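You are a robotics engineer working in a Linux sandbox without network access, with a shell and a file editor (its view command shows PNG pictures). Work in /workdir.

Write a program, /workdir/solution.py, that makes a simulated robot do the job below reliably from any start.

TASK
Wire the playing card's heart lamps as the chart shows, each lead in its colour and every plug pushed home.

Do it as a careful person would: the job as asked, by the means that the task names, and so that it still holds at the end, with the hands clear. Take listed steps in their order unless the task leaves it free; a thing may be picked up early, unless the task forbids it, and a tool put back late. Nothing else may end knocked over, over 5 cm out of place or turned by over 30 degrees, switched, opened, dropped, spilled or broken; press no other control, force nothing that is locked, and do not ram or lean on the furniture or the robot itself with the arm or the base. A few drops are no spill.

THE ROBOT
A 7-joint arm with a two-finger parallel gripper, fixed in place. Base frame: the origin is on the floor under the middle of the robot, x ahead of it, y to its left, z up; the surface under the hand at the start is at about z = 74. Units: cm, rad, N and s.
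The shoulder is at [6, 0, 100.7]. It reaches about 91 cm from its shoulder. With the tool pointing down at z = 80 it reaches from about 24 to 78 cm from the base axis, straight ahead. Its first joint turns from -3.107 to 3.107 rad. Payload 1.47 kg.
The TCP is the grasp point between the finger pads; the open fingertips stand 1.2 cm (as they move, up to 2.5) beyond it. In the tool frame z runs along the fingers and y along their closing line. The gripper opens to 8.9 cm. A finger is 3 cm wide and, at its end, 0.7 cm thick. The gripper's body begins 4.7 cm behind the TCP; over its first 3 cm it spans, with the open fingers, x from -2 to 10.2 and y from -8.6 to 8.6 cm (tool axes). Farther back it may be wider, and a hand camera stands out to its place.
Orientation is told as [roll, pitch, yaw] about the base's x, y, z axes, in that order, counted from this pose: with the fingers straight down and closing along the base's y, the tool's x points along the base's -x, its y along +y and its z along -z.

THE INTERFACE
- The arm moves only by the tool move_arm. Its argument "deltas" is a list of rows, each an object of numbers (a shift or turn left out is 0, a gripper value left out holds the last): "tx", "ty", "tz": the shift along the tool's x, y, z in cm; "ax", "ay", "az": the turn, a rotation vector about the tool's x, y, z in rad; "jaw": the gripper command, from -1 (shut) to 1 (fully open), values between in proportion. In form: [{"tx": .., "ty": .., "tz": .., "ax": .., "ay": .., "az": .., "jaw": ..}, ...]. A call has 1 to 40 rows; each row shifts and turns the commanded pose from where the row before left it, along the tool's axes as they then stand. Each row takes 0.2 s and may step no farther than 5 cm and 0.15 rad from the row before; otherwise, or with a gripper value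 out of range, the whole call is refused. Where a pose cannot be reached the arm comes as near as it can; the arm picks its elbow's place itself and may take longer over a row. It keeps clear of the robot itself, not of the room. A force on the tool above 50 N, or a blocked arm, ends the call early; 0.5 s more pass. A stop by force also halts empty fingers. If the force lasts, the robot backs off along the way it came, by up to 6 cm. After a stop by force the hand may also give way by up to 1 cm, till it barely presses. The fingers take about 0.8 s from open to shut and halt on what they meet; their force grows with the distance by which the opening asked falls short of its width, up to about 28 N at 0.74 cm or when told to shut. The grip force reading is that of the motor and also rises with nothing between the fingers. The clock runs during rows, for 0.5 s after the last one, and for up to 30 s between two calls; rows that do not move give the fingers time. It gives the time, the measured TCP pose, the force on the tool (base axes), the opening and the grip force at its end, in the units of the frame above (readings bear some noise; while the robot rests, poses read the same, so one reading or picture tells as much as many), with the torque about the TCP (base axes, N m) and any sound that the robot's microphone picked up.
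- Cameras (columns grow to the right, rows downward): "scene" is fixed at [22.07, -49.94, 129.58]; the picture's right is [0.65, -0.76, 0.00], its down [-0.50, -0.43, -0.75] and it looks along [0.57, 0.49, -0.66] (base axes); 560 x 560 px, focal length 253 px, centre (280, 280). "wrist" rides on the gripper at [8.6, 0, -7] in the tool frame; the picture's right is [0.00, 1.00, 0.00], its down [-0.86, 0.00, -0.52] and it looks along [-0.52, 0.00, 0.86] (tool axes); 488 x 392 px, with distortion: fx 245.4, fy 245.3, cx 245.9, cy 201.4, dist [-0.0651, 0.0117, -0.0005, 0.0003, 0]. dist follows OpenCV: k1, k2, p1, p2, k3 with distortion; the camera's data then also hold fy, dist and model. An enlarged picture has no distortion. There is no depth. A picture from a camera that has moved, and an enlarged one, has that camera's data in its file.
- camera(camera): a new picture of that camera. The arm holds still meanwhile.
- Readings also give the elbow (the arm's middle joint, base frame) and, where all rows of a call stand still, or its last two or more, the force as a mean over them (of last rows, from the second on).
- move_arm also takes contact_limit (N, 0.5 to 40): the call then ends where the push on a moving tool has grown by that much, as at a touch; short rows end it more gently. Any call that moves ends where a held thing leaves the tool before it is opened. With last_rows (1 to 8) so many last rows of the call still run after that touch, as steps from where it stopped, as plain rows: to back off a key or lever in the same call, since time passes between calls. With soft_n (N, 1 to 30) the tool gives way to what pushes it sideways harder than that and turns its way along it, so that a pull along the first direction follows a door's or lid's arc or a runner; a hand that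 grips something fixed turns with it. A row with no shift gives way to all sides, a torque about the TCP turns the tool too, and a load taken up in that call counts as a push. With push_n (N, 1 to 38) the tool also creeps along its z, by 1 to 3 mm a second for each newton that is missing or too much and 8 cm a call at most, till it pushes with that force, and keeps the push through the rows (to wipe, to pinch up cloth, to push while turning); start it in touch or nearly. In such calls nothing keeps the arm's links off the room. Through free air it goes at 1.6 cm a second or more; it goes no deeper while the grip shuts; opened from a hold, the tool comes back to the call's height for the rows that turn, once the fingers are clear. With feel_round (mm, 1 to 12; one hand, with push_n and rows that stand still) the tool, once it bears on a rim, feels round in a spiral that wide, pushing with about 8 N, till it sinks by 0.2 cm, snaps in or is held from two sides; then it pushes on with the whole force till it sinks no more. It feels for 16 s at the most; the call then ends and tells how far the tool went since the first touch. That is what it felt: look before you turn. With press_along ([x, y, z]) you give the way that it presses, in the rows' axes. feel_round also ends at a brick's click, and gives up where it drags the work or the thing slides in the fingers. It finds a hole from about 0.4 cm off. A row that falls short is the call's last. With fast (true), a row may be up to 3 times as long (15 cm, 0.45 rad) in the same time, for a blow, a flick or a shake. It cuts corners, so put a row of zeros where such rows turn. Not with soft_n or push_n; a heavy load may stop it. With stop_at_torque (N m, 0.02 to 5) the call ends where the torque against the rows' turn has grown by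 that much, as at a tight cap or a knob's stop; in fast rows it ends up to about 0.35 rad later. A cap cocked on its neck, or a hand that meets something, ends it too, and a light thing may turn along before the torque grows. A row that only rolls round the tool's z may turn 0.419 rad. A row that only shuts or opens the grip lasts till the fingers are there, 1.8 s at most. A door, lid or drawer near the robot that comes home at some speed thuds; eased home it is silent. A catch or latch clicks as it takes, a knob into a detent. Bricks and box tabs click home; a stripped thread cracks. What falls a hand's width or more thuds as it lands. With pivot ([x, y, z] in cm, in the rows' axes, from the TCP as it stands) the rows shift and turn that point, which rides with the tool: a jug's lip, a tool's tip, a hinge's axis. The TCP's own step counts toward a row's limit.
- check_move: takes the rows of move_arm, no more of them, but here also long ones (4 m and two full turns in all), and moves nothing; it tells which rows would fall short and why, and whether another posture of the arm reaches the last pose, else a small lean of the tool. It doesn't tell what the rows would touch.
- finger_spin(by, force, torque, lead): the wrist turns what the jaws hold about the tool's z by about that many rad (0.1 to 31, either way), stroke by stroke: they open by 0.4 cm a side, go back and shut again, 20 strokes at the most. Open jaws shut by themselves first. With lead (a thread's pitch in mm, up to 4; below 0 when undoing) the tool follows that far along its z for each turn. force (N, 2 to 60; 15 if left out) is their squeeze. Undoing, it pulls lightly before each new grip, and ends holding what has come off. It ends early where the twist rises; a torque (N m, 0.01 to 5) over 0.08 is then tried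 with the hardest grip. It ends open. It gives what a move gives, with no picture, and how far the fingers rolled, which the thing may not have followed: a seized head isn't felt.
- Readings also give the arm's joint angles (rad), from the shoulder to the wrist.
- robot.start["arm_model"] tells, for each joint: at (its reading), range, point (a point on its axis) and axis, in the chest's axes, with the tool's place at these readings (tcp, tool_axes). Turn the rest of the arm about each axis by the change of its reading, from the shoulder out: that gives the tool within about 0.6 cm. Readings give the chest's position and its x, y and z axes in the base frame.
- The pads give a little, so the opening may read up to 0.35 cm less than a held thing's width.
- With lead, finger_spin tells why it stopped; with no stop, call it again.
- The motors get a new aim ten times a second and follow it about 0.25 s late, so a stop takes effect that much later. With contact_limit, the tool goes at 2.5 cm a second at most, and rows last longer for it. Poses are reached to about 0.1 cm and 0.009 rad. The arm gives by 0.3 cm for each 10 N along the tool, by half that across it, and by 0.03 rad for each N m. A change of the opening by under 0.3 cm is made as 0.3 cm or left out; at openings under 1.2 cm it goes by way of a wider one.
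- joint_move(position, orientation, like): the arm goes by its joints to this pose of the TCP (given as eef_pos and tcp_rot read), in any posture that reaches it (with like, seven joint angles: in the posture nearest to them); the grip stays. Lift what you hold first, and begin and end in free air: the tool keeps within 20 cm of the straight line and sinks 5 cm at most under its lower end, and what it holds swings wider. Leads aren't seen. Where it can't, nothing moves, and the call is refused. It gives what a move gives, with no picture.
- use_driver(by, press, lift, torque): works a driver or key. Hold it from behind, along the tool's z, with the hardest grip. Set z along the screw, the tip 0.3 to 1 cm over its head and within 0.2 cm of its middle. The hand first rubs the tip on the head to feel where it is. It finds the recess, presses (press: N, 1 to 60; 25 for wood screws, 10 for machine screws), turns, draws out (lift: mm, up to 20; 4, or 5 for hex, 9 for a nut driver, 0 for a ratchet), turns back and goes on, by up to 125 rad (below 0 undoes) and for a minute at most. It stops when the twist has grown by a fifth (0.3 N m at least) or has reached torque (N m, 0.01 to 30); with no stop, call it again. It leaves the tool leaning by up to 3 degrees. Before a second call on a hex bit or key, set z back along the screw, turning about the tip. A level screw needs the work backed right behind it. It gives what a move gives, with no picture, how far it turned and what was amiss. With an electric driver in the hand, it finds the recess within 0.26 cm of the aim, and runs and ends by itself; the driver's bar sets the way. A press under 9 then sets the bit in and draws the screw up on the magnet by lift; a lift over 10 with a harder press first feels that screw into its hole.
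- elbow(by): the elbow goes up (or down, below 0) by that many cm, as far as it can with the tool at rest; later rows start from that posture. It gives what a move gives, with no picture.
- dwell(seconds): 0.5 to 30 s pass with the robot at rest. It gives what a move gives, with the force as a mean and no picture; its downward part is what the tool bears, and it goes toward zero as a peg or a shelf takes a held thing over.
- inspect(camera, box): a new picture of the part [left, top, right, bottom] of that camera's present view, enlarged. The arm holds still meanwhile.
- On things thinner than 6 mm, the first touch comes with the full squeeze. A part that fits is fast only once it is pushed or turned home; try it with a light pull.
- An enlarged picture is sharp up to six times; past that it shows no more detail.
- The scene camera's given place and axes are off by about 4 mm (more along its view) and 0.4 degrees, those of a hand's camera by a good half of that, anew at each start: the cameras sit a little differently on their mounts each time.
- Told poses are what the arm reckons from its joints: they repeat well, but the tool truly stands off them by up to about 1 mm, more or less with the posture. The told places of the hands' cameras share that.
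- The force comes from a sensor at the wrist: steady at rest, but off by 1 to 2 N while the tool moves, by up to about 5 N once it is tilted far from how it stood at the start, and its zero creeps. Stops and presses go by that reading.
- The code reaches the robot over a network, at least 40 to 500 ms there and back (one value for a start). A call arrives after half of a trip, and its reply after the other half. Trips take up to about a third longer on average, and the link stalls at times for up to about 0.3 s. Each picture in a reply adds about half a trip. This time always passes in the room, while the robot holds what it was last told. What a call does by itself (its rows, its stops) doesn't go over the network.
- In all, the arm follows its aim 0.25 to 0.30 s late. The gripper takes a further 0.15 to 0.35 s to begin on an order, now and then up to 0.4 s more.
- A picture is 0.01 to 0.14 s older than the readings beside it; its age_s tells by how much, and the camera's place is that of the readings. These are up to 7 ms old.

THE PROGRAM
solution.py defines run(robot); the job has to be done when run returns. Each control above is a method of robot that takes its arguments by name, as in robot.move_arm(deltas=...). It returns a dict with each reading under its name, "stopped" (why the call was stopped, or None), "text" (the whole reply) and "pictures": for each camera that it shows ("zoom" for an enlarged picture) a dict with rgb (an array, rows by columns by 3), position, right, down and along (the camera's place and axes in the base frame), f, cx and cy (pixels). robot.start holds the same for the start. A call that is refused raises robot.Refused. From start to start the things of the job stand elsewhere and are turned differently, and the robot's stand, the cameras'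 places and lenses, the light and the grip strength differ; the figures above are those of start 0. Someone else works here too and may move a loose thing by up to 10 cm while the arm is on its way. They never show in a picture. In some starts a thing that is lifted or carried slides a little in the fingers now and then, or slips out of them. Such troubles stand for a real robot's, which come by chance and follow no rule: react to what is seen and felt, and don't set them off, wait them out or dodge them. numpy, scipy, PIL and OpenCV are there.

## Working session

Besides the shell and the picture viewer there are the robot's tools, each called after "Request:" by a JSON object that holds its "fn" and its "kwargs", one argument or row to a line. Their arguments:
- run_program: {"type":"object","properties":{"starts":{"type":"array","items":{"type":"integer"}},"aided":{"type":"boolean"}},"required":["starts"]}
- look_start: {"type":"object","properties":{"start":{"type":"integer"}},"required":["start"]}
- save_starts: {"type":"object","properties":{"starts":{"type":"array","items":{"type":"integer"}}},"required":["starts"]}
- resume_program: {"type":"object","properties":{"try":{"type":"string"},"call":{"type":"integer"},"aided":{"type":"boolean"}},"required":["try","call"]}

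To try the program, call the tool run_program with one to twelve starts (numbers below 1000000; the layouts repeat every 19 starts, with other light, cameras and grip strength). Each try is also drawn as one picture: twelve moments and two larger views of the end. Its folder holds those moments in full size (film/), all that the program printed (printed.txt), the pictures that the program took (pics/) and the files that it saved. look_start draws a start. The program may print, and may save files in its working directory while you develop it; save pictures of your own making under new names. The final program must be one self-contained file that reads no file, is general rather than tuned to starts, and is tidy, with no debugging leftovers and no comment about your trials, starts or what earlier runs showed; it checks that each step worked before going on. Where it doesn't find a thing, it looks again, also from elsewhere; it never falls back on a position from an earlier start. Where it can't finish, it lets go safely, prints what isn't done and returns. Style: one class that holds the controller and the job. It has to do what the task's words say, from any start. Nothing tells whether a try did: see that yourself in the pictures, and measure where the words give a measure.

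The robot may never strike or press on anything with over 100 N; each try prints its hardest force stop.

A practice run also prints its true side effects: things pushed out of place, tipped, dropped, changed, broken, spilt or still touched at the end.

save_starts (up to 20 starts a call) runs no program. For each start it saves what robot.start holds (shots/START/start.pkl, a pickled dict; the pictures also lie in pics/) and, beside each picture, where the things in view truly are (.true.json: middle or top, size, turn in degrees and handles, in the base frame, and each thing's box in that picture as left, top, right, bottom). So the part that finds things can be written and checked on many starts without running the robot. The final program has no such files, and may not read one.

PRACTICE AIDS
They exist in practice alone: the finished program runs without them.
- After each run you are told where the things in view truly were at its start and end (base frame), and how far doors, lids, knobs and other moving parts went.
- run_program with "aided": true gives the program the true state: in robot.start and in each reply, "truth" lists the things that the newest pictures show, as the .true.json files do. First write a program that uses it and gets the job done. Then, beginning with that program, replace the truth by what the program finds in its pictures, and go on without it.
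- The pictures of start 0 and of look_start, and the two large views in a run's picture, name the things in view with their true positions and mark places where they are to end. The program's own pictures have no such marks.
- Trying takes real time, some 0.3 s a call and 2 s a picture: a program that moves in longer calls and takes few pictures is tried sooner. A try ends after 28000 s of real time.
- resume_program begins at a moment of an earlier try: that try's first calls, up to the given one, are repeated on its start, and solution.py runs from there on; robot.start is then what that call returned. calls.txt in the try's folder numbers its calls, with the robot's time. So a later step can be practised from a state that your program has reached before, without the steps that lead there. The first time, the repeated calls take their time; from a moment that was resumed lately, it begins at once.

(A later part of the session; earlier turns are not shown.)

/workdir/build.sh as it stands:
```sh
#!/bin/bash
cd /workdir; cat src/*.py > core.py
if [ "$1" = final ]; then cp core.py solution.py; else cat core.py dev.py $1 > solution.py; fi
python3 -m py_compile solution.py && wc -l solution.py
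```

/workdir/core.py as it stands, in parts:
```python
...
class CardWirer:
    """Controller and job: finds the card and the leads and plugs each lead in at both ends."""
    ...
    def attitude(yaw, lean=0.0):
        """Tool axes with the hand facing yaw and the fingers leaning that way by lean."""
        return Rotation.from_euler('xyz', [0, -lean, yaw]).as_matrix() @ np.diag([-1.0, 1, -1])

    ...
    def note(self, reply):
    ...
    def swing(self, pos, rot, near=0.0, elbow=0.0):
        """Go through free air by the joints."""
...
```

```bash
cd /workdir && cat src/e_pick.py
```

```text
    # ------------------------------------------------------------------ picking up

    def body_fit(self, picture, image, centre, axis, gap):
        """How well plug bodies at rows of places fit the picture: by their sides and their front."""
        view = self.unit(centre - picture.eye)
        side = self.unit(np.cross(axis, view))
        up = np.cross(axis, side)
        up *= -np.sign((up * view).sum(-1, keepdims=True) * (axis * view).sum(-1, keepdims=True))
        ahead = self.unit(axis - view * (axis * view).sum(-1, keepdims=True))
        centre, axis, side, up, ahead = (v[:, None] for v in (centre, axis, side, up, ahead))
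        along, sign = self.grid(np.linspace(-1.25, 1.25, 9), [-1, 1]).T[:, :, None]
        flanks = centre + along * axis + sign * side * self.RADIUS
        angle = np.linspace(-1, 1, 9)[:, None]
        rim = (centre + axis * self.BODY / 2
               + 0.97 * self.RADIUS * (np.sin(angle) * side + np.cos(angle) * up))
        outward = self.unit(np.cos(angle) * ahead + 0.5 * np.sin(angle) * side)
        return (self.contrast(picture, image, flanks, gap * sign * side).mean(-1),
                self.contrast(picture, image, rim, gap * outward).mean(-1))

    def plug_score(self, pictures, plug, gap):
        """A score for rows of (x, y, z, yaw, rise) by the plug's outline in the pictures."""
        images = [self.soften(picture, self.chroma(picture, plug.colour), 0.6 * gap, plug.pos)
                  for picture in pictures]

        def score(poses):
            axis = self.heading(poses[:, 3], poses[:, 4])
            fits = [self.body_fit(picture, image, poses[:, :3], axis, gap)
                    for picture, image in zip(pictures, images)]
            return np.mean([0.6 * sides + 0.4 * front for sides, front in fits], 0)
        return score

    def fit_plug(self, pictures, plug):
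        """The plug's pose in the room from two close pictures, and how well it fits."""
        eye, slack = self.map.eye, np.arange(-1.2, 1.21, 0.2)
        trials = self.grid(slack, slack, [0.6, 1.2, 2, 3, 4.2], [-0.15, 0, 0.15], [0])
        centres = eye + np.outer((self.table + trials[:, 2] - eye[2]) / (plug.pos[2] - eye[2]),
                                 plug.pos - eye)
        poses = np.c_[centres[:, :2] + trials[:, :2], centres[:, 2], plug.yaw + trials[:, 3],
                      trials[:, 4]]
        coarse, fine = (self.plug_score(pictures, plug, gap) for gap in (0.25, 0.09))
        pose = poses[(coarse(poses) - 0.03 * np.hypot(trials[:, 0], trials[:, 1])).argmax()]
        pose, _ = self.polish(coarse, pose, [0.1, 0.1, 0.3, 0.05, 0.15])
        return self.polish(fine, pose, [0.05, 0.05, 0.1, 0.02, 0.05])

    def grasp_pose(self, centre, yaw, rise=0.0):
        """The tool's pose for a plug there, with the fingertips level with its underside."""
        rot = self.attitude(yaw, rise)
        return centre - rot @ [-self.AHEAD, 0, self.FINGER - self.RADIUS], rot

    def locate(self, plug, near, elbow):
        """Look at a plug from two places above it; the hand ends over it."""
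        pos, rot = self.grasp_pose(plug.pos, plug.yaw)
        aside = -np.sign(rot[:, 1] @ (pos - self.shoulder)) * rot[:, 1]
        self.grip(2.2)
        self.swing(pos + 11 * self.UP + 8 * aside, rot, near, elbow)
        self.feel()
        pictures = [self.shoot_at(plug.pos, 3.2)]
        self.swing(pos + 8 * self.UP, rot, near, elbow)
        self.feel()
        pictures.append(self.shoot_at(plug.pos, 3.2))
        pose, fit = self.fit_plug(pictures, plug)
        if fit < 0.55:
            raise self.Failed('the plug is not where it was')
        plug.pos, plug.yaw, plug.rise = pose[:3], pose[3], pose[4]

    def check_below(self, plug):
        """Look once more at the plug, from just over it, and follow a small shift."""
        score = self.plug_score([self.shoot_at(plug.pos, 3.5)], plug, 0.09)
        slack = np.arange(-0.5, 0.51, 0.05)

        def flat(shifts):
            return score(np.r_[plug.pos, plug.yaw, plug.rise] + np.pad(shifts, ((0, 0), (0, 3))))

        shifts = self.grid(slack, slack)
        shift, fit = self.polish(flat, shifts[flat(shifts).argmax()], [0.03, 0.03])
        if fit < 0.45:
            raise self.Failed('the plug is not where it was')
        plug.pos = plug.pos + np.r_[shift, 0]

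    def pick(self, plug, near, elbow=0.0):
        """Take a plug by its body, from above, with its pin ahead of the fingers."""
        self.locate(plug, near, elbow)
        self.tried.append(plug.pos)
        lean = np.clip(plug.rise, -0.3, 0.3) if abs(plug.rise) > 0.06 else 0.0
        pos, rot = self.grasp_pose(plug.pos, plug.yaw, lean)
        if not self.move(pos + 1.9 * self.UP, rot, step=0.5, limit=5):
            raise self.Failed('something is in the way')
        self.check_below(plug)
        pos, rot = self.grasp_pose(plug.pos, plug.yaw, lean)
        self.settle(pos + 1.5 * self.UP, rot, 0.1)
        self.move(pos + 0.6 * self.UP, rot, step=0.25, limit=4)
        self.touch(-self.UP, self.pos[2] - pos[2] + 0.4)
        if self.pos[2] - pos[2] > 0.3 + 1.5 * abs(lean):
            raise self.Failed('the fingers landed on something')
        self.grip(0)
        if not 0.95 < self.opening < 1.35:
            raise self.Failed('the fingers did not close on a plug')
        centre = self.rot.T @ (plug.pos - self.pos) * [1, 0, 1]
        self.held = Item(colour=plug.colour, centre=centre, rise=plug.rise - lean, tip=None,
                         end=plug)
        self.held.centre = self.find_rim(self.shoot_held())
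        self.lift(6.5)
        self.check_hold()
        self.tried.pop()

    def shoot_held(self):
        return self.shoot_at(self.pos + self.rot @ (self.held.centre - [2.6, 0, 0]), 4.5)

    def find_rim(self, picture):
        """The held plug's middle in the tool's axes, by its front rim, if it kept its depth."""
        held = self.held
        image = self.soften(picture, self.chroma(picture, held.colour), 0.035, self.pos)
        axis = self.rot @ [-np.cos(held.rise), 0, -np.sin(held.rise)]

        def score(shifts):
            centres = self.pos + (held.centre + np.pad(shifts, ((0, 0), (0, 1)))) @ self.rot.T
            sides, front = self.body_fit(picture, image, centres, np.tile(axis, (len(shifts), 1)), 0.06)
            return 0.3 * sides + front

        shifts = self.grid(np.arange(-1, 1.01, 0.04), np.arange(-0.3, 0.31, 0.04))
        shift, fit = self.polish(score, shifts[score(shifts).argmax()], [0.02, 0.02])
        if fit < 0.45:
            raise self.Failed('the plug is not seen in the fingers')
        return held.centre + np.r_[shift, 0]

    def check_hold(self, picture=None):
        """Make sure that the plug is still in the fingers as it was taken."""
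        if self.opening < 0.9:
            self.held = None
            raise self.Failed('the plug slipped out')
        centre = self.find_rim(picture or self.shoot_held())
        if abs(centre - self.held.centre).max() > 0.25 or -centre[0] < 0.25:
            raise self.Failed('the plug slid in the fingers')
        return centre

    # ------------------------------------------------------------------ carrying

    def wound(self, pos, rot, start=None):
        """The last joint's angle, elbow upright, after a carry to a pose by the short turn."""
        at, axes, near = start or (self.pos, self.rot, self.joints[6])
        return (self.wrist_angle(at, axes, near) + self.bearing(pos) - self.bearing(at)
                - self.wrap(self.yaw_of(rot) - self.yaw_of(axes)))

    def carry(self, pos, rot, via=()):
        """Carry the plug through the air, stopping if its cable pulls."""
        near = self.wound(pos, rot)
        for point in (*via, pos):
            for _ in range(3):
                free = self.feel()
                if self.move(point, rot, step=2.0, limit=6):
                    break
                if self.opening < 0.9 or np.linalg.norm(self.feel() - free) > 3:
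                    raise self.Failed('the carry was stopped')
        if abs(self.joints[6]) > self.WRIST_LIMIT + 0.04 or np.linalg.norm(self.pos - pos) > 0.5:
            self.swing(pos, rot, near)

    def in_bounds(self, points):
        """How far points lie inside the part of the table that leads may be laid on."""
        x, y = self.to_card(points)
        return np.min([points[..., 0] - 25, self.radius(points) - 26, 54 - abs(y)], 0)

    def in_lanes(self, points):
        """How far points lie inside the strip before the sockets that has to stay free."""
        x, y = self.to_card(points)
        return np.minimum(x + 13, self.CARD_Y + 1 - abs(y))

    def set_down(self, towards, anchor):
        """Lay the held plug on bare table, where the wrist can take it wound either way."""
        spots = self.grid(np.arange(28, 70), np.arange(-55, 56), [self.table + self.RADIUS])
        room = np.minimum(self.on_map(self.room(self.held.end), spots), self.off_card(spots) - 1.5)
        cost = (0.1 * np.linalg.norm(spots - towards, axis=1) - 2 * np.minimum(room, 4.5)
                + np.maximum(self.in_lanes(spots), 0) + np.maximum(self.radius(spots) - 60, 0)
                + np.maximum(3 - self.in_bounds(spots), 0) * 3)
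        if anchor:
            cost += np.maximum(np.linalg.norm(spots - self.socket(anchor), axis=1) - 30, 0) * 2
        for spot in spots[np.argsort(cost)[:40]]:
            for yaw in (self.bearing(spot), self.yaw_of(self.rot)):
                pos, rot = self.grasp_pose(spot, yaw)
                if self.posture(pos, rot, self.wound(pos, rot)) is not None:
                    self.lift(6.5)
                    self.carry(pos + 6.5 * self.UP, rot)
                    return self.let_go()
        return self.let_go()

    def let_go(self):
        """Lower what the fingers hold till it rests, open them and rise."""
        drop = self.pos[2] - self.FINGER - self.table
        if drop < 1 or self.move(self.pos - (drop - 1) * self.UP, step=0.3, limit=4):
            self.touch(-self.UP, 1.4)
        self.grip(2.2)
        self.held = None
        self.lift(11)

    # ------------------------------------------------------------------ dragging

    def finger_room(self, room, centre, yaw, width):
        """The free room round fingers set down there, open by width; negative if there is none."""
        along, across = self.heading(yaw), self.heading(yaw + np.pi / 2)
        spine = centre + np.outer(np.linspace(-1.5, 1.5, 7), along)
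        half = width / 2 + 0.7
        outline = np.vstack([spine + half * across, spine - half * across])
        edge = self.off_card(outline)
        x, y = self.to_card(outline)
        bracket = np.maximum(abs(x - 18.7) - 1.2, abs(y) - self.CARD_Y - 2.8)
        flat = max(min(edge.min(), bracket.min()), -edge.max())
        return min(self.on_map(room, spine).min() - half, flat - 0.1,
                   self.off_modules(outline).min() - 0.7)

    def plug_room(self, plug, room):
        """Like finger_room, for the grip on a plug; its own lead counts where it comes back."""
        centre = plug.pos - self.AHEAD * self.heading(plug.yaw)
        own = np.linalg.norm(plug.course[10:] - centre[:2], axis=1).min(initial=9) - 2.3
        mate = np.linalg.norm(plug.mate.pos - centre) - 2.5 if plug.mate else 9
        return min(self.finger_room(room, centre, plug.yaw, 2.0), own, mate, self.REACH - self.radius(centre))

    def failures_near(self, point):
        return sum(np.linalg.norm(point[:2] - place[:2]) < 1.5 for place in self.tried)

    def cable_pose(self, point, yaw, lean):
        """The tool's pose for a cable there, with the lowest part of the fingertips on the table."""
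        rot = self.attitude(yaw, -lean)
        corner = -1.5 if lean else 0.0
        return np.r_[point[:2], self.table] - rot @ [corner, 0, self.FINGER], rot

    def cable_grips(self, plug, room):
        """Places on a plug's cable that the fingers can take, each with its cost."""
        course, grips = plug.course, []
        for index in range(5, len(course) - 5, 2):
            point = np.r_[course[index], self.table]
            chord = course[index + 3] - course[index - 3]
            chord *= -np.sign(chord @ (point - self.shoulder)[:2])
            yaw = np.arctan2(chord[1], chord[0])
            far = abs(np.arange(len(course)) - index) > 10
            own = np.linalg.norm(course[far] - point[:2], axis=1).min(initial=9) - 2.0
            free = min(self.finger_room(room, point, yaw, 1.8), own)
            for lean in (0, 0.15, 0.3, 0.45, 0.6, 0.75):
                pos, rot = self.cable_pose(point, yaw, lean)
                if self.radius(point) < self.REACH + 24 * lean and self.posture(pos, rot) is not None:
                    cost = (12 * max(0.4 - free, 0) + 8 * lean + 6 * self.failures_near(point)
                            + 3 * (self.off_card(point) < 0))
                    grips.append(Item(point=point, yaw=yaw, lean=lean, length=index / 2, cost=cost))
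                    break
        return grips

    @staticmethod
    def towed(place, grip, shifts):
        """Where a thing at place ends when it is towed on a rod from grip by rows of shifts."""
        rod = place[:2] - grip[:2]
        length, way = np.linalg.norm(rod), np.arctan2(-shifts[:, 1], -shifts[:, 0])
        angle = np.arctan2(rod[1], rod[0]) - way
        angle = way + 2 * np.arctan(np.tan(angle / 2) * np.exp(-np.linalg.norm(shifts, axis=1) / length))
        return grip + shifts + length * np.c_[np.cos(angle), np.sin(angle), 0 * angle]

    def plan_drag(self, plug, socket):
        """Where to take a plug's cable and how to shift it so that the plug comes to lie free."""
        room, mate, plans = self.room(plug), plug.mate, []
        ways = self.grid(np.arange(-np.pi, np.pi, 0.15), np.arange(6, 40, 2))
        shifts = self.heading(ways[:, 0]) * ways[:, 1:]
        for grip in self.cable_grips(plug, room):
            goal, rest = grip.point + shifts, self.CABLE - grip.length
            cost = (grip.cost + 0.06 * ways[:, 1] + 3 * np.maximum(-self.in_bounds(goal), 0)
                    + np.maximum(self.in_lanes(goal), 0) + np.maximum(self.radius(goal) - 62, 0))
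            for share in (0.25, 0.5, 0.75, 1):
                cost += np.maximum(1 - self.off_card(grip.point + share * shifts), 0) / 2
            ends = [plug]
            if mate and mate.socket:
                taut = np.linalg.norm(goal - self.socket(mate.socket), axis=1) - rest
                cost += 3 * np.maximum(taut, 0) + 0.15 * grip.length
            elif mate:
                ends.append(mate)
                cost += 0.2 * abs(grip.length - rest) / 2
            for end in ends:
                place = self.towed(end.pos, grip.point, shifts)
                pull = -(shifts @ self.unit((end.pos - grip.point) * [1, 1, 0])) / ways[:, 1]
                legs = [self.on_map(room, goal + share * (place - goal)) for share in (0, .25, .5, .75)]
                free = np.minimum(self.on_map(room, place), self.off_card(place) - 1)
                cost += (2.5 * np.maximum(4 - free, 0) + np.maximum(self.radius(place) - 64, 0) * 1.5
                         + np.maximum(self.in_lanes(place), 0) + 5 * (1 - pull)
                         + 3 * np.maximum(1 - self.in_bounds(place), 0)
                         + 0.4 * np.maximum(2 - np.array(legs), 0).sum(0)
                         + 0.04 * np.linalg.norm(place - self.socket(socket), axis=1)) / len(ends)
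            plans.append((cost.min(), grip, shifts[cost.argmin()]))
        if not plans:
            raise self.Failed('the lead is out of reach')
        return min(plans, key=lambda plan: plan[0])[1:]

    def find_cable(self, picture, grip, colour):
        """The cable's place and heading near a planned grip, from a close picture."""
        image = self.soften(picture, self.chroma(picture, colour), 0.08, grip.point)
        trials = self.grid(np.arange(-1.2, 1.21, 0.05), np.arange(-0.3, 0.31, 0.05))
        centres = (grip.point + 0.2 * self.UP + trials[:, :1] * self.heading(grip.yaw + np.pi / 2))
        yaws = grip.yaw + trials[:, 1]
        spine = centres[:, None] + np.linspace(-1, 1, 9)[:, None] * self.heading(yaws)[:, None]
        across = 0.3 * self.heading(yaws + np.pi / 2)[:, None]
        fit = sum(self.contrast(picture, image, spine + way, way).mean(-1) for way in (across, -across)) / 2
        best = (fit - 0.1 * abs(trials[:, 0])).argmax()
        if fit[best] < 0.5:
            raise self.Failed('the cable is not where it was')
        grip.point, grip.yaw = centres[best], yaws[best]

    def drag(self, plug, socket):
        """Tow a lead by its cable till its plug lies free and within reach."""
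        grip, shift = self.plan_drag(plug, socket)
        pos, rot = self.cable_pose(grip.point, grip.yaw, grip.lean)
        self.grip(1.9)
        self.swing(pos + 10 * self.UP, rot)
        self.find_cable(self.shoot_at(grip.point, 3), grip, plug.colour)
        self.tried.append(grip.point)
        pos, rot = self.cable_pose(grip.point, grip.yaw, grip.lean)
        if not self.move(pos + 2 * self.UP, rot, step=0.5, limit=5):
            raise self.Failed('something is in the way')
        self.find_cable(self.shoot_at(grip.point, 3), grip, plug.colour)
        pos, rot = self.cable_pose(grip.point, grip.yaw, grip.lean)
        self.move(pos + 0.8 * self.UP, rot, step=0.25, limit=4)
        self.touch(-self.UP, 1.3, force=3.5)
        self.grip(0)
        if not 0.1 < self.opening < 0.6:
            raise self.Failed('the fingers did not close on a cable')
        path = grip.point + np.outer(np.linspace(0, 1, 12), shift)
        self.move(self.pos + self.UP * (5.5 if self.off_modules(path).min() < 2.5 else 1.6),
                  step=0.5, limit=6)
        self.move(self.pos + shift, step=2.0, limit=6)
        if self.opening > 0.1:
            self.tried.pop()
        self.let_go()
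```

```bash
cd /workdir && cat src/f_insert.py src/g_job.py; cat x1.py x2.py; cat lg.sh; cat off.py
```

```text
    # ------------------------------------------------------------------ plugging in

    def find_pin(self, picture):
        """Measure how the held plug rises and where the round end of its pin is."""
        held = self.held
        held.centre = self.check_hold(picture)
        grey = self.soften(picture, np.log(picture.rgb.mean(-1) + 10), 0.012, self.pos)
        radius = 0.275 if held.colour == 'red' else 0.175
        top = held.centre + [-self.BODY / 2, 0, -self.RADIUS]
        angle = np.linspace(-np.pi / 2, np.pi / 2, 13)[:, None]

        def ends(values):
            axis = np.c_[-np.cos(values[:, 0]), values[:, 1], -np.sin(values[:, 0])]
            down = np.c_[-np.sin(values[:, 0]), 0 * values[:, 1], np.cos(values[:, 0])]
            return top + self.RADIUS * down + (self.PIN[held.colour] - radius) * axis

        def score(values):
            balls = self.pos + ends(values) @ self.rot.T
            side = self.rot[:, 1]
            ahead = self.unit(np.cross(side, balls - picture.eye))
            ahead *= -np.sign(ahead @ self.rot[:, 0])[:, None]
            outward = np.cos(angle) * ahead[:, None] + np.sin(angle) * side
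            steps = self.contrast(picture, grey, balls[:, None] + radius * outward, 0.03 * outward)
            return np.clip(-steps, -0.1, 0.6).mean(-1)

        trials = self.grid(np.arange(-0.3, 0.31, 0.01), np.arange(-0.1, 0.11, 0.01))
        values, fit = self.polish(score, trials[score(trials).argmax()], [0.01, 0.01])
        if fit < 0.12:
            values = np.array([held.rise, 0])
        held.rise = values[0]
        held.tip = ends(values[None])[0] + radius * np.array([-np.cos(held.rise), 0, -np.sin(held.rise)])
        return fit

    def find_ring(self, picture, guess, colour):
        """The middle of a socket's ring on the upright plane through guess; None if not seen."""
        cell, left = 0.02, self.heading(self.card[2] + np.pi / 2)
        up, across = np.mgrid[-60:61, -55:56] * cell
        points = guess + up[..., None] * self.UP + across[..., None] * left
        grey = self.sample(picture, points).min(-1)
        grey = np.minimum(grey, 2.5 * np.median(grey[30:90, 35:76]) + 10)
        span = np.hypot(*np.mgrid[-23:24, -23:24]) * cell
        model = np.exp(-((span - self.RING[colour]) / 0.045) ** 2).astype(np.float32)
        mask = np.float32(abs(span - self.RING[colour]) < 0.13)
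        match = np.nan_to_num(cv2.matchTemplate(grey, model, cv2.TM_CCOEFF_NORMED, mask=mask), posinf=0)
        _, fit, _, (column, row) = cv2.minMaxLoc(match)
        return points[row + 23, column + 23] if fit > 0.4 else None

    def tip(self):
        return self.pos + self.rot @ self.held.tip

    def aim(self, tip, within=0.05):
        """Bring the pin's tip to a place, with the plug level and along the sockets."""
        rot = self.attitude(self.card[2], -self.held.rise)
        self.settle(tip - rot @ self.held.tip, rot, within)

    def sight_ring(self, guess, gap):
        """Find the ring from gap cm before it, shifting a little where it is not seen."""
        forward, left = self.heading(self.card[2]), self.heading(self.card[2] + np.pi / 2)
        for back, aside in ((0, 0), (0.5, 0), (0.3, 0.4), (0.3, -0.4)):
            self.aim(guess - (gap + back) * forward + aside * left, 0.15)
            ring = self.find_ring(self.shoot_held(), guess, self.held.colour)
            if ring is not None:
                return ring
        raise self.Failed('the socket is not seen')

    def relax(self, free):
        """Give way till the hand no longer pushes or pulls."""
        for _ in range(4):
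            load = self.feel() - free
            if np.linalg.norm(load) < 1.5:
                return
            self.move(self.pos + load / 30, step=0.2)

    def push_home(self, ring):
        """Push the pin into the socket at ring; tells whether the plug went home."""
        forward, pin = self.heading(self.card[2]), self.PIN[self.held.colour]
        self.aim(ring - 0.3 * forward, 0.035)
        free, rot = self.feel(), self.rot
        self.move(self.pos + 1.1 * forward, rot, step=0.1, limit=6, rest=2)
        if (self.tip() - ring) @ forward < 0.3:
            return False
        for force in (17, 24):
            pressing = (free - self.feel()) @ forward
            self.move(self.pos + 2.5 * forward, rot, step=0.12, limit=max(force - pressing, 2), rest=2)
            self.relax(free)
            slid = (self.find_rim(self.shoot_held()) - self.held.centre)[0]
            if (self.tip() - ring) @ forward - slid > pin - 0.17:
                return True
        return False

    def insert(self, name):
        """Plug the held plug into a socket, try it with a light pull and let go."""
        forward, held = self.heading(self.card[2]), self.held
        ring = self.socket(name)
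        held.tip = held.centre - [self.BODY / 2 + self.PIN[held.colour], 0, 0]
        rot = self.attitude(self.card[2])
        if not self.move(ring - 2.3 * forward - rot @ held.tip, rot, step=0.4, limit=6):
            raise self.Failed('something is in the way')
        picture = self.shoot_held()
        self.find_pin(picture)
        if abs(held.rise) > 0.22:
            raise self.Failed('the plug sits askew in the fingers')
        seen = self.find_ring(picture, ring, held.colour)
        ring = self.sight_ring(ring, 1.5) if seen is None else seen
        for attempt in range(4):
            self.aim(ring - 0.9 * forward + 0.7 * self.UP, 0.2)
            if not self.touch(forward, 1.8):
                raise self.Failed('the socket was not felt')
            depth = (self.tip() - ring) @ forward
            ring = self.sight_ring(ring + depth * (forward - self.UP), 1.1)
            if self.push_home(ring + self.UP * (0, 0, 0.08, -0.08)[attempt]):
                break
            self.aim(ring - 2.3 * forward, 0.2)
            self.find_pin(self.shoot_held())
        else:
            raise self.Failed('the plug did not go in')
        free, home = self.feel(), self.pos
        self.move(home - 0.25 * forward, step=0.1, rest=2)
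        if (home - self.pos) @ forward > 0.18:
            raise self.Failed('the plug came out again')
        self.relax(free)
        self.grip(2.2)
        self.seated[name], self.held = held.colour, None
        self.lift(11)

    # ------------------------------------------------------------------ the job

    def entry(self, name):
        """The tool's pose with a held plug just before a socket."""
        return self.grasp_pose(self.socket(name) - 5.1 * self.heading(self.card[2]), self.card[2])

    def route(self, plug, name):
        """How to wind the wrist for taking a plug, and the elbow's swing at the socket.

        The swing is None where the plug has to be laid down and taken anew on the way.
        """
        pos, rot = self.grasp_pose(plug.pos, plug.yaw)
        goal, level = self.entry(name)
        natural = self.wrist_angle(pos, rot)
        routes = []
        for near in (natural, natural - 2 * np.pi * np.sign(natural)):
            first = self.posture(pos, rot, near) if abs(near) < 3.8 else None
            wound = self.wound(goal, level, (pos, rot, near))
            last = self.posture(goal, level, wound) if abs(wound) < 4 else None
            if first is not None and last is not None:
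                routes.append((max(abs(first[2]), abs(last[2])), near, last[2]))
        return min(routes)[1:] if routes else (natural, None)

    def choose(self, colour, name, anchor):
        """The plug on the map to take next, or None."""
        ends = self.find_leads(colour, anchor)
        loose = [end for end in ends if not end.socket]
        if anchor:
            if ends[-1].mate:
                return ends[-1].mate
            single = [end for end in loose if not end.mate
                      and np.linalg.norm(end.pos - self.socket(anchor)) < self.CABLE + 8]
            if len(single) == 1:
                single[0].mate, single[0].margin = ends[-1], 5.0
                return single[0]
            return None

        def trouble(end):
            room = self.room(end)
            crossed = (self.on_map(room, end.course) < 0.6).mean()
            return (3 * (self.plug_room(end, room) < 0) + 2 * (self.plug_room(end.mate, room) < 0)
                    + 8 * crossed + 0.05 * abs(end.pos[1] - self.socket(name)[1])
                    + self.failures_near(end.pos))

        return min((end for end in loose if end.mate), key=trouble, default=None)

    def search(self, colour, name, anchor, side):
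        """Look for the plug to take next, first from over the line y = side."""
        for y in (side, self.card[1] - np.sign(side - self.card[1]) * 30, self.card[1]):
            self.draw_map(self.overview(np.clip(y, -36, 36)))
            plug = self.choose(colour, name, anchor)
            if plug:
                return plug
        raise self.Failed(f'no {colour} plug was found')

    def deliver(self, name, anchor):
        """Carry the held plug to just over the way into a socket."""
        pos, rot = self.entry(name)
        pos[2], via, mate = self.pos[2], [], self.held.end.mate
        if not anchor and mate and np.linalg.norm(mate.pos - pos) > self.CABLE - 4:
            across = self.to_card(mate.pos)[1] * self.SOCKETS[name][1] < 0
            if across:
                via = [self.from_card(-20, self.SOCKETS[name][1] * 0.6, pos[2] - self.table)]
        self.carry(pos, rot, via)

    def connect(self, colour, name, anchor, side):
        """Put a plug into a socket: the free end of the lead in anchor, or else a new lead's."""
        self.tried, drags = [], 0
        for _ in range(14):
            try:
                plug = self.search(colour, name, anchor, side)
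                middle = plug.pos[1] if not anchor else (2 * plug.pos[1] + plug.mate.pos[1]) / 3
                side, room = middle, self.room(plug)
                free = self.plug_room(plug, room) - 0.5 * max(self.failures_near(plug.pos) - 1, 0)
                if not anchor and drags < 2:
                    free = min(free, self.plug_room(plug.mate, room))
                unsure = anchor and colour == 'green' and plug.margin < 3
                if free < -0.1 * drags or self.radius(plug.pos) > self.REACH + 1:
                    drags += 1
                    self.drag(plug, name)
                    continue
                near, elbow = self.route(plug, name)
                self.pick(plug, near, elbow or 0.0)
                if elbow is None or unsure:
                    self.set_down(self.socket(name), anchor)
                    continue
                self.deliver(name, anchor)
                self.insert(name)
                mate = plug.mate.pos[1] if plug.mate else side
                return np.clip(mate, self.socket(name)[1] - 22, self.socket(name)[1] + 22)
            except self.Failed as failure:
                print(f'{name}: {failure}')
                self.recover(name, anchor)
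        raise self.Failed(f'the {colour} lead is not in {name}')

    def recover(self, name, anchor):
        """Lay down whatever the fingers hold and rise clear."""
        if self.held and self.opening > 0.9:
            try:
                if self.off_modules(self.pos) < 5 and self.pos[2] < self.table + 6:
                    self.move(self.pos + 2.3 * self.rot[:, 0], step=0.3, limit=20)
                self.set_down(self.socket(name), anchor)
            except self.Failed:
                self.let_go()
        self.held = None
        self.grip(2.2)
        self.lift(11)

    def run(self):
        self.find_card()
        self.calibrate()
        self.find_card()
        for colour, first, second in self.CHART:
            side = self.card[1] + 30 * np.sign(self.SOCKETS[first][1] + self.SOCKETS[second][1] + 0.1)
            side = self.connect(colour, first, None, side)
            self.connect(colour, second, first, side)
            print(f'{colour} lead: {first} to {second}')
        self.overview(self.card[1])


def run(robot):
    CardWirer(robot).run()
CardWirer.CHART=CardWirer.CHART[:1]
def main(robot):
    w=CardWirer(robot)
    def pr(t,o):
        w.note(o); s=f"{t:8s} {o['clock']} {o['eef_pos']} {o['tcp_rot']} fk {np.round(w.forward(w.joints)[0]-w.pos,2)}"
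        for p in o.get('pictures',{}).values(): s+=f" cam {np.round(w.rot.T@(np.array(p['position'])-w.pos),3)} {np.round(p['position'],3)}"
        print(s)
    w.swing(np.array([40.,0,84]),w.attitude(np.pi)); pr('swing',w.reply)
    for k in range(2):
        pr('insp',robot.inspect(camera='wrist',box=[200,200,300,300]))
        pr('dwell',robot.dwell(seconds=1))
        pr('insp',robot.inspect(camera='wrist',box=[200,200,300,300]))
        pr('still',robot.move_arm(deltas=[{'tx':0.}]))
        pr('insp',robot.inspect(camera='wrist',box=[200,200,300,300]))
        pr('+1',robot.move_arm(deltas=[{'tx':1.}]))
        pr('insp',robot.inspect(camera='wrist',box=[200,200,300,300]))
        pr('-1',robot.move_arm(deltas=[{'tx':-1.},{},{},{}]))
DEV_MAIN=main
#!/bin/bash
# lg.sh run start from to [all]
f=/workdir/runs/$1_start$2/log.txt
if [ -z "$5" ]; then flt='plug_room|find_leads|search|map from|choose| swing | grip [02]\.'; else flt='plug_room|find_leads|search|choose'; fi
awk -v a=$3 -v b=$4 '{if($1+0>0)t=$1+0} t>=a && t<=b' $f | grep -Ev "$flt" | sed -E 's/colour=//g; s/ socket=None//g; s/ score=[0-9.]+//g; s/ cost=[0-9.]+//g; s/stopped in row ([0-9]+).*  /STOP\1 /; s/step=[0-9.]+ //; s/-0\.0([],])/0\1/g; s/, /,/g; s/ +/ /g; s/([0-9]\.[0-9]{2})[0-9]/\1/g' | cut -c1-${W:-170}
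import pickle,numpy as np,cv2,glob,time,sys
from types import SimpleNamespace as Item
src=''.join(open(f).read() for f in sorted(glob.glob('/workdir/src/*.py')))
exec(src)
class Fake:
    class Refused(Exception): pass
    def __init__(s,i=0): s.start=pickle.load(open(f'/workdir/shots/{i}/start.pkl','rb'))
def conv(p): return Item(rgb=p['rgb'].astype(np.float32),f=p['f'],centre=np.array([p['cx'],p['cy']]),eye=np.array(p['position']),axes=np.array([p['right'],p['down'],p['along']]))
def show(w,ends,pics=None,scale=1):
    m=w.map
    if pics is not None: im=np.clip(w.mosaic(pics,0.4)[1]/w.white*170,0,255).astype(np.uint8)
    else: im=(np.stack([m.cover[c] for c in('red','green','blue')],-1)*255).astype(np.uint8)
    im=np.ascontiguousarray(im[::-1,::-1]); H,W=im.shape[:2]
    def px(p): return (int(round(W-1-(p[1]-m.corner[1])/w.CELL)),int(round(H-1-(p[0]-m.corner[0])/w.CELL)))
    cols=[(255,255,0),(255,0,255),(0,255,255),(255,128,0)]; k=0; seen=[]
    for e in ends:
        cv2.arrowedLine(im,px(e.pos),px(e.pos+3.5*w.heading(e.yaw)),(255,255,255),1)
        cv2.putText(im,'%.2f'%getattr(e,'score',0),px(e.pos+5*w.heading(e.yaw)+[0,1.5,0]),0,.4,(255,255,255),1)
        if e.mate is not None and not any(e.mate is s for s in seen):
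            seen.append(e); cv2.polylines(im,[np.array([px(p) for p in e.course])],False,cols[k%4],1)
            cv2.putText(im,'c%.0f m%.0f L%.1f'%(e.cost,e.margin,(len(e.course)-1)/2),px(e.course[len(e.course)//2]+[-2,4]),0,.4,cols[k%4],1); k+=1
    return im
def save(n,im): cv2.imwrite(n,im[...,::-1])
def shots(run,start):
    f=open(f'/workdir/runs/{run}_start{start}/shots.pkl','rb'); out=[]
    while True:
        try: d=pickle.load(f)
        except Exception: return out
        out.append(d)
def getpic(d):
    return Item(rgb=cv2.imdecode(d['jpg'],1).astype(np.float32),f=d['f'],centre=d['centre'],eye=d['eye'],axes=d['axes'])
def state(d,start=0):
    w=CardWirer(Fake(start%19)); w.pos,w.rot,w.white,w.table,w.card,w.seated=d['pos'],d['rot'],d['white'],d['table'],d['card'],d['seated']
    w.held=Item(**d['held']) if d['held'] else None; w.opening=1.15; return w
def gam(p): return (255*(p.rgb/255.)**0.75).astype(np.uint8).copy()
def sheet(ims,cols,scale=1,name='/workdir/tmp/m.png'):
    h=max(i.shape[0] for i in ims); w=max(i.shape[1] for i in ims)
    ims=[np.pad(i,((0,h-i.shape[0]),(0,w-i.shape[1]),(0,0))) for i in ims]; ims+=[ims[0]*0]*(-len(ims)%cols)
    im=np.vstack([np.hstack(ims[i:i+cols]) for i in range(0,len(ims),cols)])
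    save(name,cv2.resize(im,None,fx=scale,fy=scale,interpolation=cv2.INTER_AREA))
def label(im,t): cv2.putText(im,str(t),(4,18),0,.6,(255,0,255),2); return im
```

```bash
cd /workdir && cat > x2.py <<'EOF'
def main(robot):
    w=CardWirer(robot)
    def pr(t,o):
        if 'eef_pos' in o:
            w.note(o); s=f"{t:6s} {o['clock']} {o['eef_pos']} {o['tcp_rot']}"
        else: s=f"{t:6s} {list(o.keys()) if t=='i0' else ''}"
        for p in o.get('pictures',{}).values(): s+=f" cam {np.round(w.rot.T@(np.array(p['position'])-w.pos),3)} {np.round(w.rot.T@np.array(p['along']),4)} age {p.get('age_s')}"
        print(s)
    w.swing(np.array([40.,0,84]),w.attitude(np.pi)); pr('swing',w.reply)
    pr('i0',robot.inspect(camera='wrist',box=[200,200,300,300]))
    for k in range(2):
        pr('insp',robot.inspect(camera='wrist',box=[200,200,300,300]))
        pr('dwell',robot.dwell(seconds=1))
        pr('insp',robot.inspect(camera='wrist',box=[200,200,300,300]))
        pr('still',robot.move_arm(deltas=[{'tx':0.}]))
        pr('insp',robot.inspect(camera='wrist',box=[200,200,300,300]))
        pr('+1',robot.move_arm(deltas=[{'tx':1.}]))
        pr('insp',robot.inspect(camera='wrist',box=[200,200,300,300]))
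        pr('dwell',robot.dwell(seconds=0.5))
        pr('-1',robot.move_arm(deltas=[{'tx':-1.},{},{},{}]))
    p=robot.start['pictures']['wrist']; w.note(robot.start); print(np.round(w.rot.T@(np.array(p['position'])-w.pos),3),np.round(w.rot.T@np.array([p['right'],p['down'],p['along']]).T,4).T)
DEV_MAIN=main
EOF
./build.sh x2.py
```

```text
1249 solution.py
```

Request:
{"fn": "run_program", "kwargs": {
  "starts": [0,5]
}}

```text
start 0: the program ran to its end; ended at 17 s after 20 calls; force stops 0; side effects: none; picture: runs/015_start0/film.png
truly, at the start (base frame, cm): red lead middle [64.6, 31.9, 74.2]; red plug middle [76.5, 29.9, 74.6], turned -110.0 degrees; red plug middle [75.0, 25.7, 74.6], turned -110.0 degrees; blue lead middle [69.3, -31.5, 74.5]; blue plug middle [80.9, -35.1, 74.6], turned -119.0 degrees; blue plug middle [78.8, -38.9, 74.6], turned -119.0 degrees; green lead middle [50.8, -34.2, 74.3]; green plug middle [63.2, -33.7, 74.6], turned -102.0 degrees; green plug middle [62.4, -38.2, 74.6], turned -98.0 degrees; green lead middle [63.2, -39.9, 74.2]; green plug middle [74.1, -45.5, 74.6], turned -127.0 degrees; green plug middle [71.5, -49.0, 74.6], turned -127.0 degrees; green lead middle [52.3, 17.3, 74.2]; green plug middle [64.1, 19.5, 74.6], turned -82.0 degrees; green plug middle [64.7, 15.2, 74.6], turned -82.0 degrees; green lead middle [66.6, 42.3, 74.2]
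truly, at the end (base frame, cm): red lead middle [64.6, 31.9, 74.2]; blue lead middle [69.3, -31.5, 74.5]; blue plug middle [80.9, -35.1, 74.6], turned -119.0 degrees; blue plug middle [78.8, -38.9, 74.6], turned -119.0 degrees; green lead middle [50.8, -34.2, 74.3]; green plug middle [63.2, -33.7, 74.6], turned -102.0 degrees; green plug middle [62.4, -38.2, 74.6], turned -98.0 degrees; green lead middle [63.2, -39.9, 74.2]; green plug middle [74.1, -45.5, 74.6], turned -127.0 degrees; green plug middle [71.5, -49.0, 74.6], turned -127.0 degrees; green lead middle [52.3, 17.3, 74.2]; green plug middle [64.1, 19.5, 74.6], turned -82.0 degrees; green lead middle [66.6, 42.3, 74.2]
swing  3.6 [40.0, -0.0, 83.98] [0.0, 0.0, 3.14]
i0     ['stopped', 'text', '3.86 times; it has an f, cx and cy of its own', 'pictures'] cam [ 8.59   0.076 -7.02 ] [-5.162e-01  8.000e-04  8.565e-01] age 0.046
insp    cam [ 8.58   0.066 -7.01 ] [-0.5165  0.0012  0.8564] age 0.023
dwell  5.7 [39.98, -0.01, 83.97] [0.0, 0.0, 3.142]
insp    cam [ 8.61   0.064 -7.02 ] [-5.165e-01  5.000e-04  8.563e-01] age 0.02
still  6.7 [39.98, -0.01, 83.97] [0.0, 0.0, 3.142]
insp    cam [ 8.61   0.064 -7.02 ] [-5.165e-01  5.000e-04  8.563e-01] age 0.037
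+1     7.8 [40.96, -0.02, 83.98] [0.0, 0.0, 3.142]
insp    cam [ 8.62   0.024 -7.   ] [-5.168e-01  2.000e-04  8.561e-01] age 0.031
dwell  9.1 [40.96, -0.02, 83.98] [0.0, 0.0, 3.142]
-1     10.6 [40.0, 0.0, 83.98] [0.0, 0.0, 3.142]
insp    cam [ 8.61   0.044 -6.99 ] [-5.164e-01  4.000e-04  8.563e-01] age 0.022
dwell  12.4 [39.99, 0.0, 83.98] [0.0, 0.0, 3.142]
insp    cam [ 8.62   0.044 -6.99 ] [-5.164e-01  4.000e-04  8.563e-01] age 0.03
still  13.5 [39.99, 0.0, 83.98] [0.0, 0.0, 3.142]
insp    cam [ 8.62   0.044 -6.99 ] [-5.164e-01  4.000e-04  8.563e-01] age 0.047
+1     14.5 [41.04, 0.0, 83.98] [0.0, 0.0, 3.142]
insp    cam [ 8.6    0.034 -7.   ] [-5.167e-01  2.000e-04  8.562e-01] age 0.04
dwell  15.9 [41.02, 0.0, 83.98] [0.0, 0.0, 3.142]
-1     17.3 [40.05, -0.02, 83.96] [0.0, 0.0, 3.142]
[ 8.516 -0.02  -7.007] [[-1.100e-03  1.000e+00  1.500e-03]
 [-8.559e-01 -1.000e-04 -5.171e-01]
 [-5.171e-01 -1.800e-03  8.559e-01]]

start 5: the program ran to its end; ended at 17 s after 20 calls; force stops 0; side effects: none; picture: runs/015_start5/film.png
truly, at the start (base frame, cm): red lead middle [60.0, 26.0, 74.2]; red plug middle [71.3, 30.1, 74.6], turned -80.0 degrees; red plug middle [72.1, 25.8, 74.6], turned -80.0 degrees; blue lead middle [52.6, -39.7, 74.2]; blue plug middle [64.0, -35.0, 74.6], turned -58.0 degrees; green lead middle [65.7, -41.0, 74.3]; green plug middle [77.1, -39.7, 74.6], turned -66.0 degrees; green lead middle [59.1, -47.3, 74.3]; green plug middle [70.8, -46.2, 74.6], turned -100.0 degrees; green plug middle [71.3, -51.1, 74.6], turned -97.0 degrees; green lead middle [56.6, 16.3, 74.2]; green plug middle [67.5, 20.1, 74.6], turned -67.0 degrees; green plug middle [69.2, 16.0, 74.6], turned -67.0 degrees; green lead middle [52.9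, 35.6, 74.2]; green plug middle [65.0, 37.4, 74.6], turned -92.0 degrees; green plug middle [64.9, 33.0, 74.6], turned -92.0 degrees
truly, at the end (base frame, cm): red lead middle [60.0, 26.0, 74.2]; blue lead middle [52.6, -39.7, 74.2]; blue plug middle [64.0, -35.0, 74.6], turned -58.0 degrees; green lead middle [65.7, -41.0, 74.3]; green plug middle [77.1, -39.7, 74.6], turned -66.0 degrees; green lead middle [59.1, -47.3, 74.3]; green plug middle [70.8, -46.2, 74.6], turned -100.0 degrees; green plug middle [71.3, -51.1, 74.6], turned -97.0 degrees; green lead middle [56.6, 16.3, 74.2]
swing  3.7 [40.03, -0.0, 84.01] [0.0, -0.002, -3.142]
i0     ['stopped', 'text', '3.86 times; it has an f, cx and cy of its own', 'pictures'] cam [ 8.606 -0.054 -7.017] [-0.5172  0.0017  0.8558] age 0.035
insp    cam [ 8.606 -0.044 -7.027] [-0.5169  0.0023  0.856 ] age 0.039
dwell  5.6 [40.02, -0.01, 84.0] [0.0, -0.002, -3.14]
insp    cam [ 8.606 -0.036 -7.007] [-0.5173  0.0015  0.8558] age 0.038
still  6.6 [40.02, -0.01, 84.01] [0.0, -0.002, -3.14]
insp    cam [ 8.606 -0.036 -7.007] [-0.5173  0.0015  0.8558] age 0.028
+1     7.6 [41.02, 0.01, 84.01] [0.0, -0.004, -3.14]
insp    cam [ 8.602 -0.066 -6.994] [-0.5157  0.0012  0.8568] age 0.028
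dwell  8.9 [41.0, 0.01, 84.0] [0.0, -0.002, -3.14]
-1     10.4 [40.03, 0.01, 84.0] [0.0, -0.002, -3.14]
insp    cam [ 8.596 -0.066 -6.987] [-0.5172  0.0015  0.8558] age 0.035
dwell  12.1 [40.04, 0.01, 84.0] [0.0, -0.002, -3.14]
insp    cam [ 8.586 -0.066 -6.987] [-0.5171  0.0015  0.8559] age 0.044
still  13.2 [40.04, 0.01, 84.0] [0.0, -0.002, -3.14]
insp    cam [ 8.586 -0.066 -6.987] [-0.5171  0.0015  0.8558] age 0.034
+1     14.2 [41.03, 0.01, 83.99] [0.0, -0.004, -3.14]
insp    cam [ 8.582 -0.036 -7.004] [-0.5157  0.0012  0.8568] age 0.014
dwell  15.4 [41.01, 0.01, 83.99] [0.0, -0.002, -3.14]
-1     16.9 [40.06, -0.0, 84.0] [0.0, -0.002, -3.14]
[ 8.49  0.07 -7.02] [[-8.000e-04  1.000e+00  1.900e-03]
 [-8.560e-01  3.000e-04 -5.169e-01]
 [-5.169e-01 -2.000e-03  8.560e-01]]
```

```bash
cd /workdir && grep -n "feel_round\|press_along\|soft_n\|push_n" ex*.py base.py | cut -c1-220; ls runs; for r in runs/*; do grep -l "feel\|felt" $r/printed.txt 2>/dev/null; done; tail -n 40 ex7.py | cut -c1-200
```

```text
ex7.py:9:    o=c.upd(robot.move_arm(deltas=[{}]*3,push_n=22,feel_round=4,press_along=[-1,0,0]))
ex7.py:30:    o=c.upd(robot.move_arm(deltas=[{}]*3,push_n=22,feel_round=4,press_along=[-1,0,0]))
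002_start0
003_start0
003_start1
003_start2
003_start3
004_start0
005_start1
005_start16
005_start7
006_start1
006_start7
007_start0
008_start0
009_start0
010_start0
011_start0
011_start1
011_start2
011_start3
011_start4
011_start5
011_start6
011_start7
011_start8
011_start9
012_start10
012_start11
012_start12
012_start13
012_start14
012_start15
012_start16
012_start17
012_start18
013_start0
013_start14
013_start5
014_start5
015_start0
015_start5
def run(robot):
    c=Ctl(robot)
    def fine(p,R):
        for i in range(2):
            c.go(p,R)
            if np.abs(c.p-p).max()<0.05: break
    R=rpy2R([0,0,0])
    p=np.array([53.1,5.71+0.15,78.05+0.15]); fine(p,R); print(c.p,c.o['clock'])
    o=c.upd(robot.move_arm(deltas=[{}]*3,push_n=22,feel_round=4,press_along=[-1,0,0]))
    print(o['text'][:600])
    c.zoom(f'c',c.p+[2.5,0,-2],5)
    o=c.upd(robot.dwell(seconds=0.5)); print(o['eef_pos'],o['force'])
    for i in range(3):
        o=c.upd(robot.move_arm(deltas=[{'tx':0.15},{},{}]));print(o['eef_pos'],o['force'],o['stopped'])
    c.jaw(2.4); print(c.p)
    c.go(c.p+[0,0,6],R)
    # second plug: pick, stretch, release
    R=rpy2R([0,0,np.radians(11)]); d=np.array([np.cos(.19),np.sin(.19),0])
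    P=np.array([62.7,15.3,76.65])-0.55*d
    c.go(P+[0,0,7],R); c.go(P,R); c.jaw(-1); c.go(P+[0,0,7],R)
    c.pic('s1',[170,160,420,410],'scene')
    R=rpy2R([0,0,0])
    c.go([64,9,83],R)
    c.pic('s2',[170,160,420,410],'scene')
    c.go([67.5,9.3,79.5],R)
    c.pic('w2')
    c.go([67.5,9.3,78.05],R)
    c.zoom(f'c2',c.p+[2.5,0,-2],5)
    c.go([68.6,9.3,78.05],R)
    o=c.upd(robot.move_arm(deltas=[{}]*3,push_n=22,feel_round=4,press_along=[-1,0,0]))
    print(o['text'][:600])
    c.jaw(2.4); print(c.p)
    c.go(c.p+[0,0,6],R); c.jaw(8.9)
    c.go([58,5,98],R); c.pic('f')
    c.pic('s3',[170,160,420,410],'scene')
```

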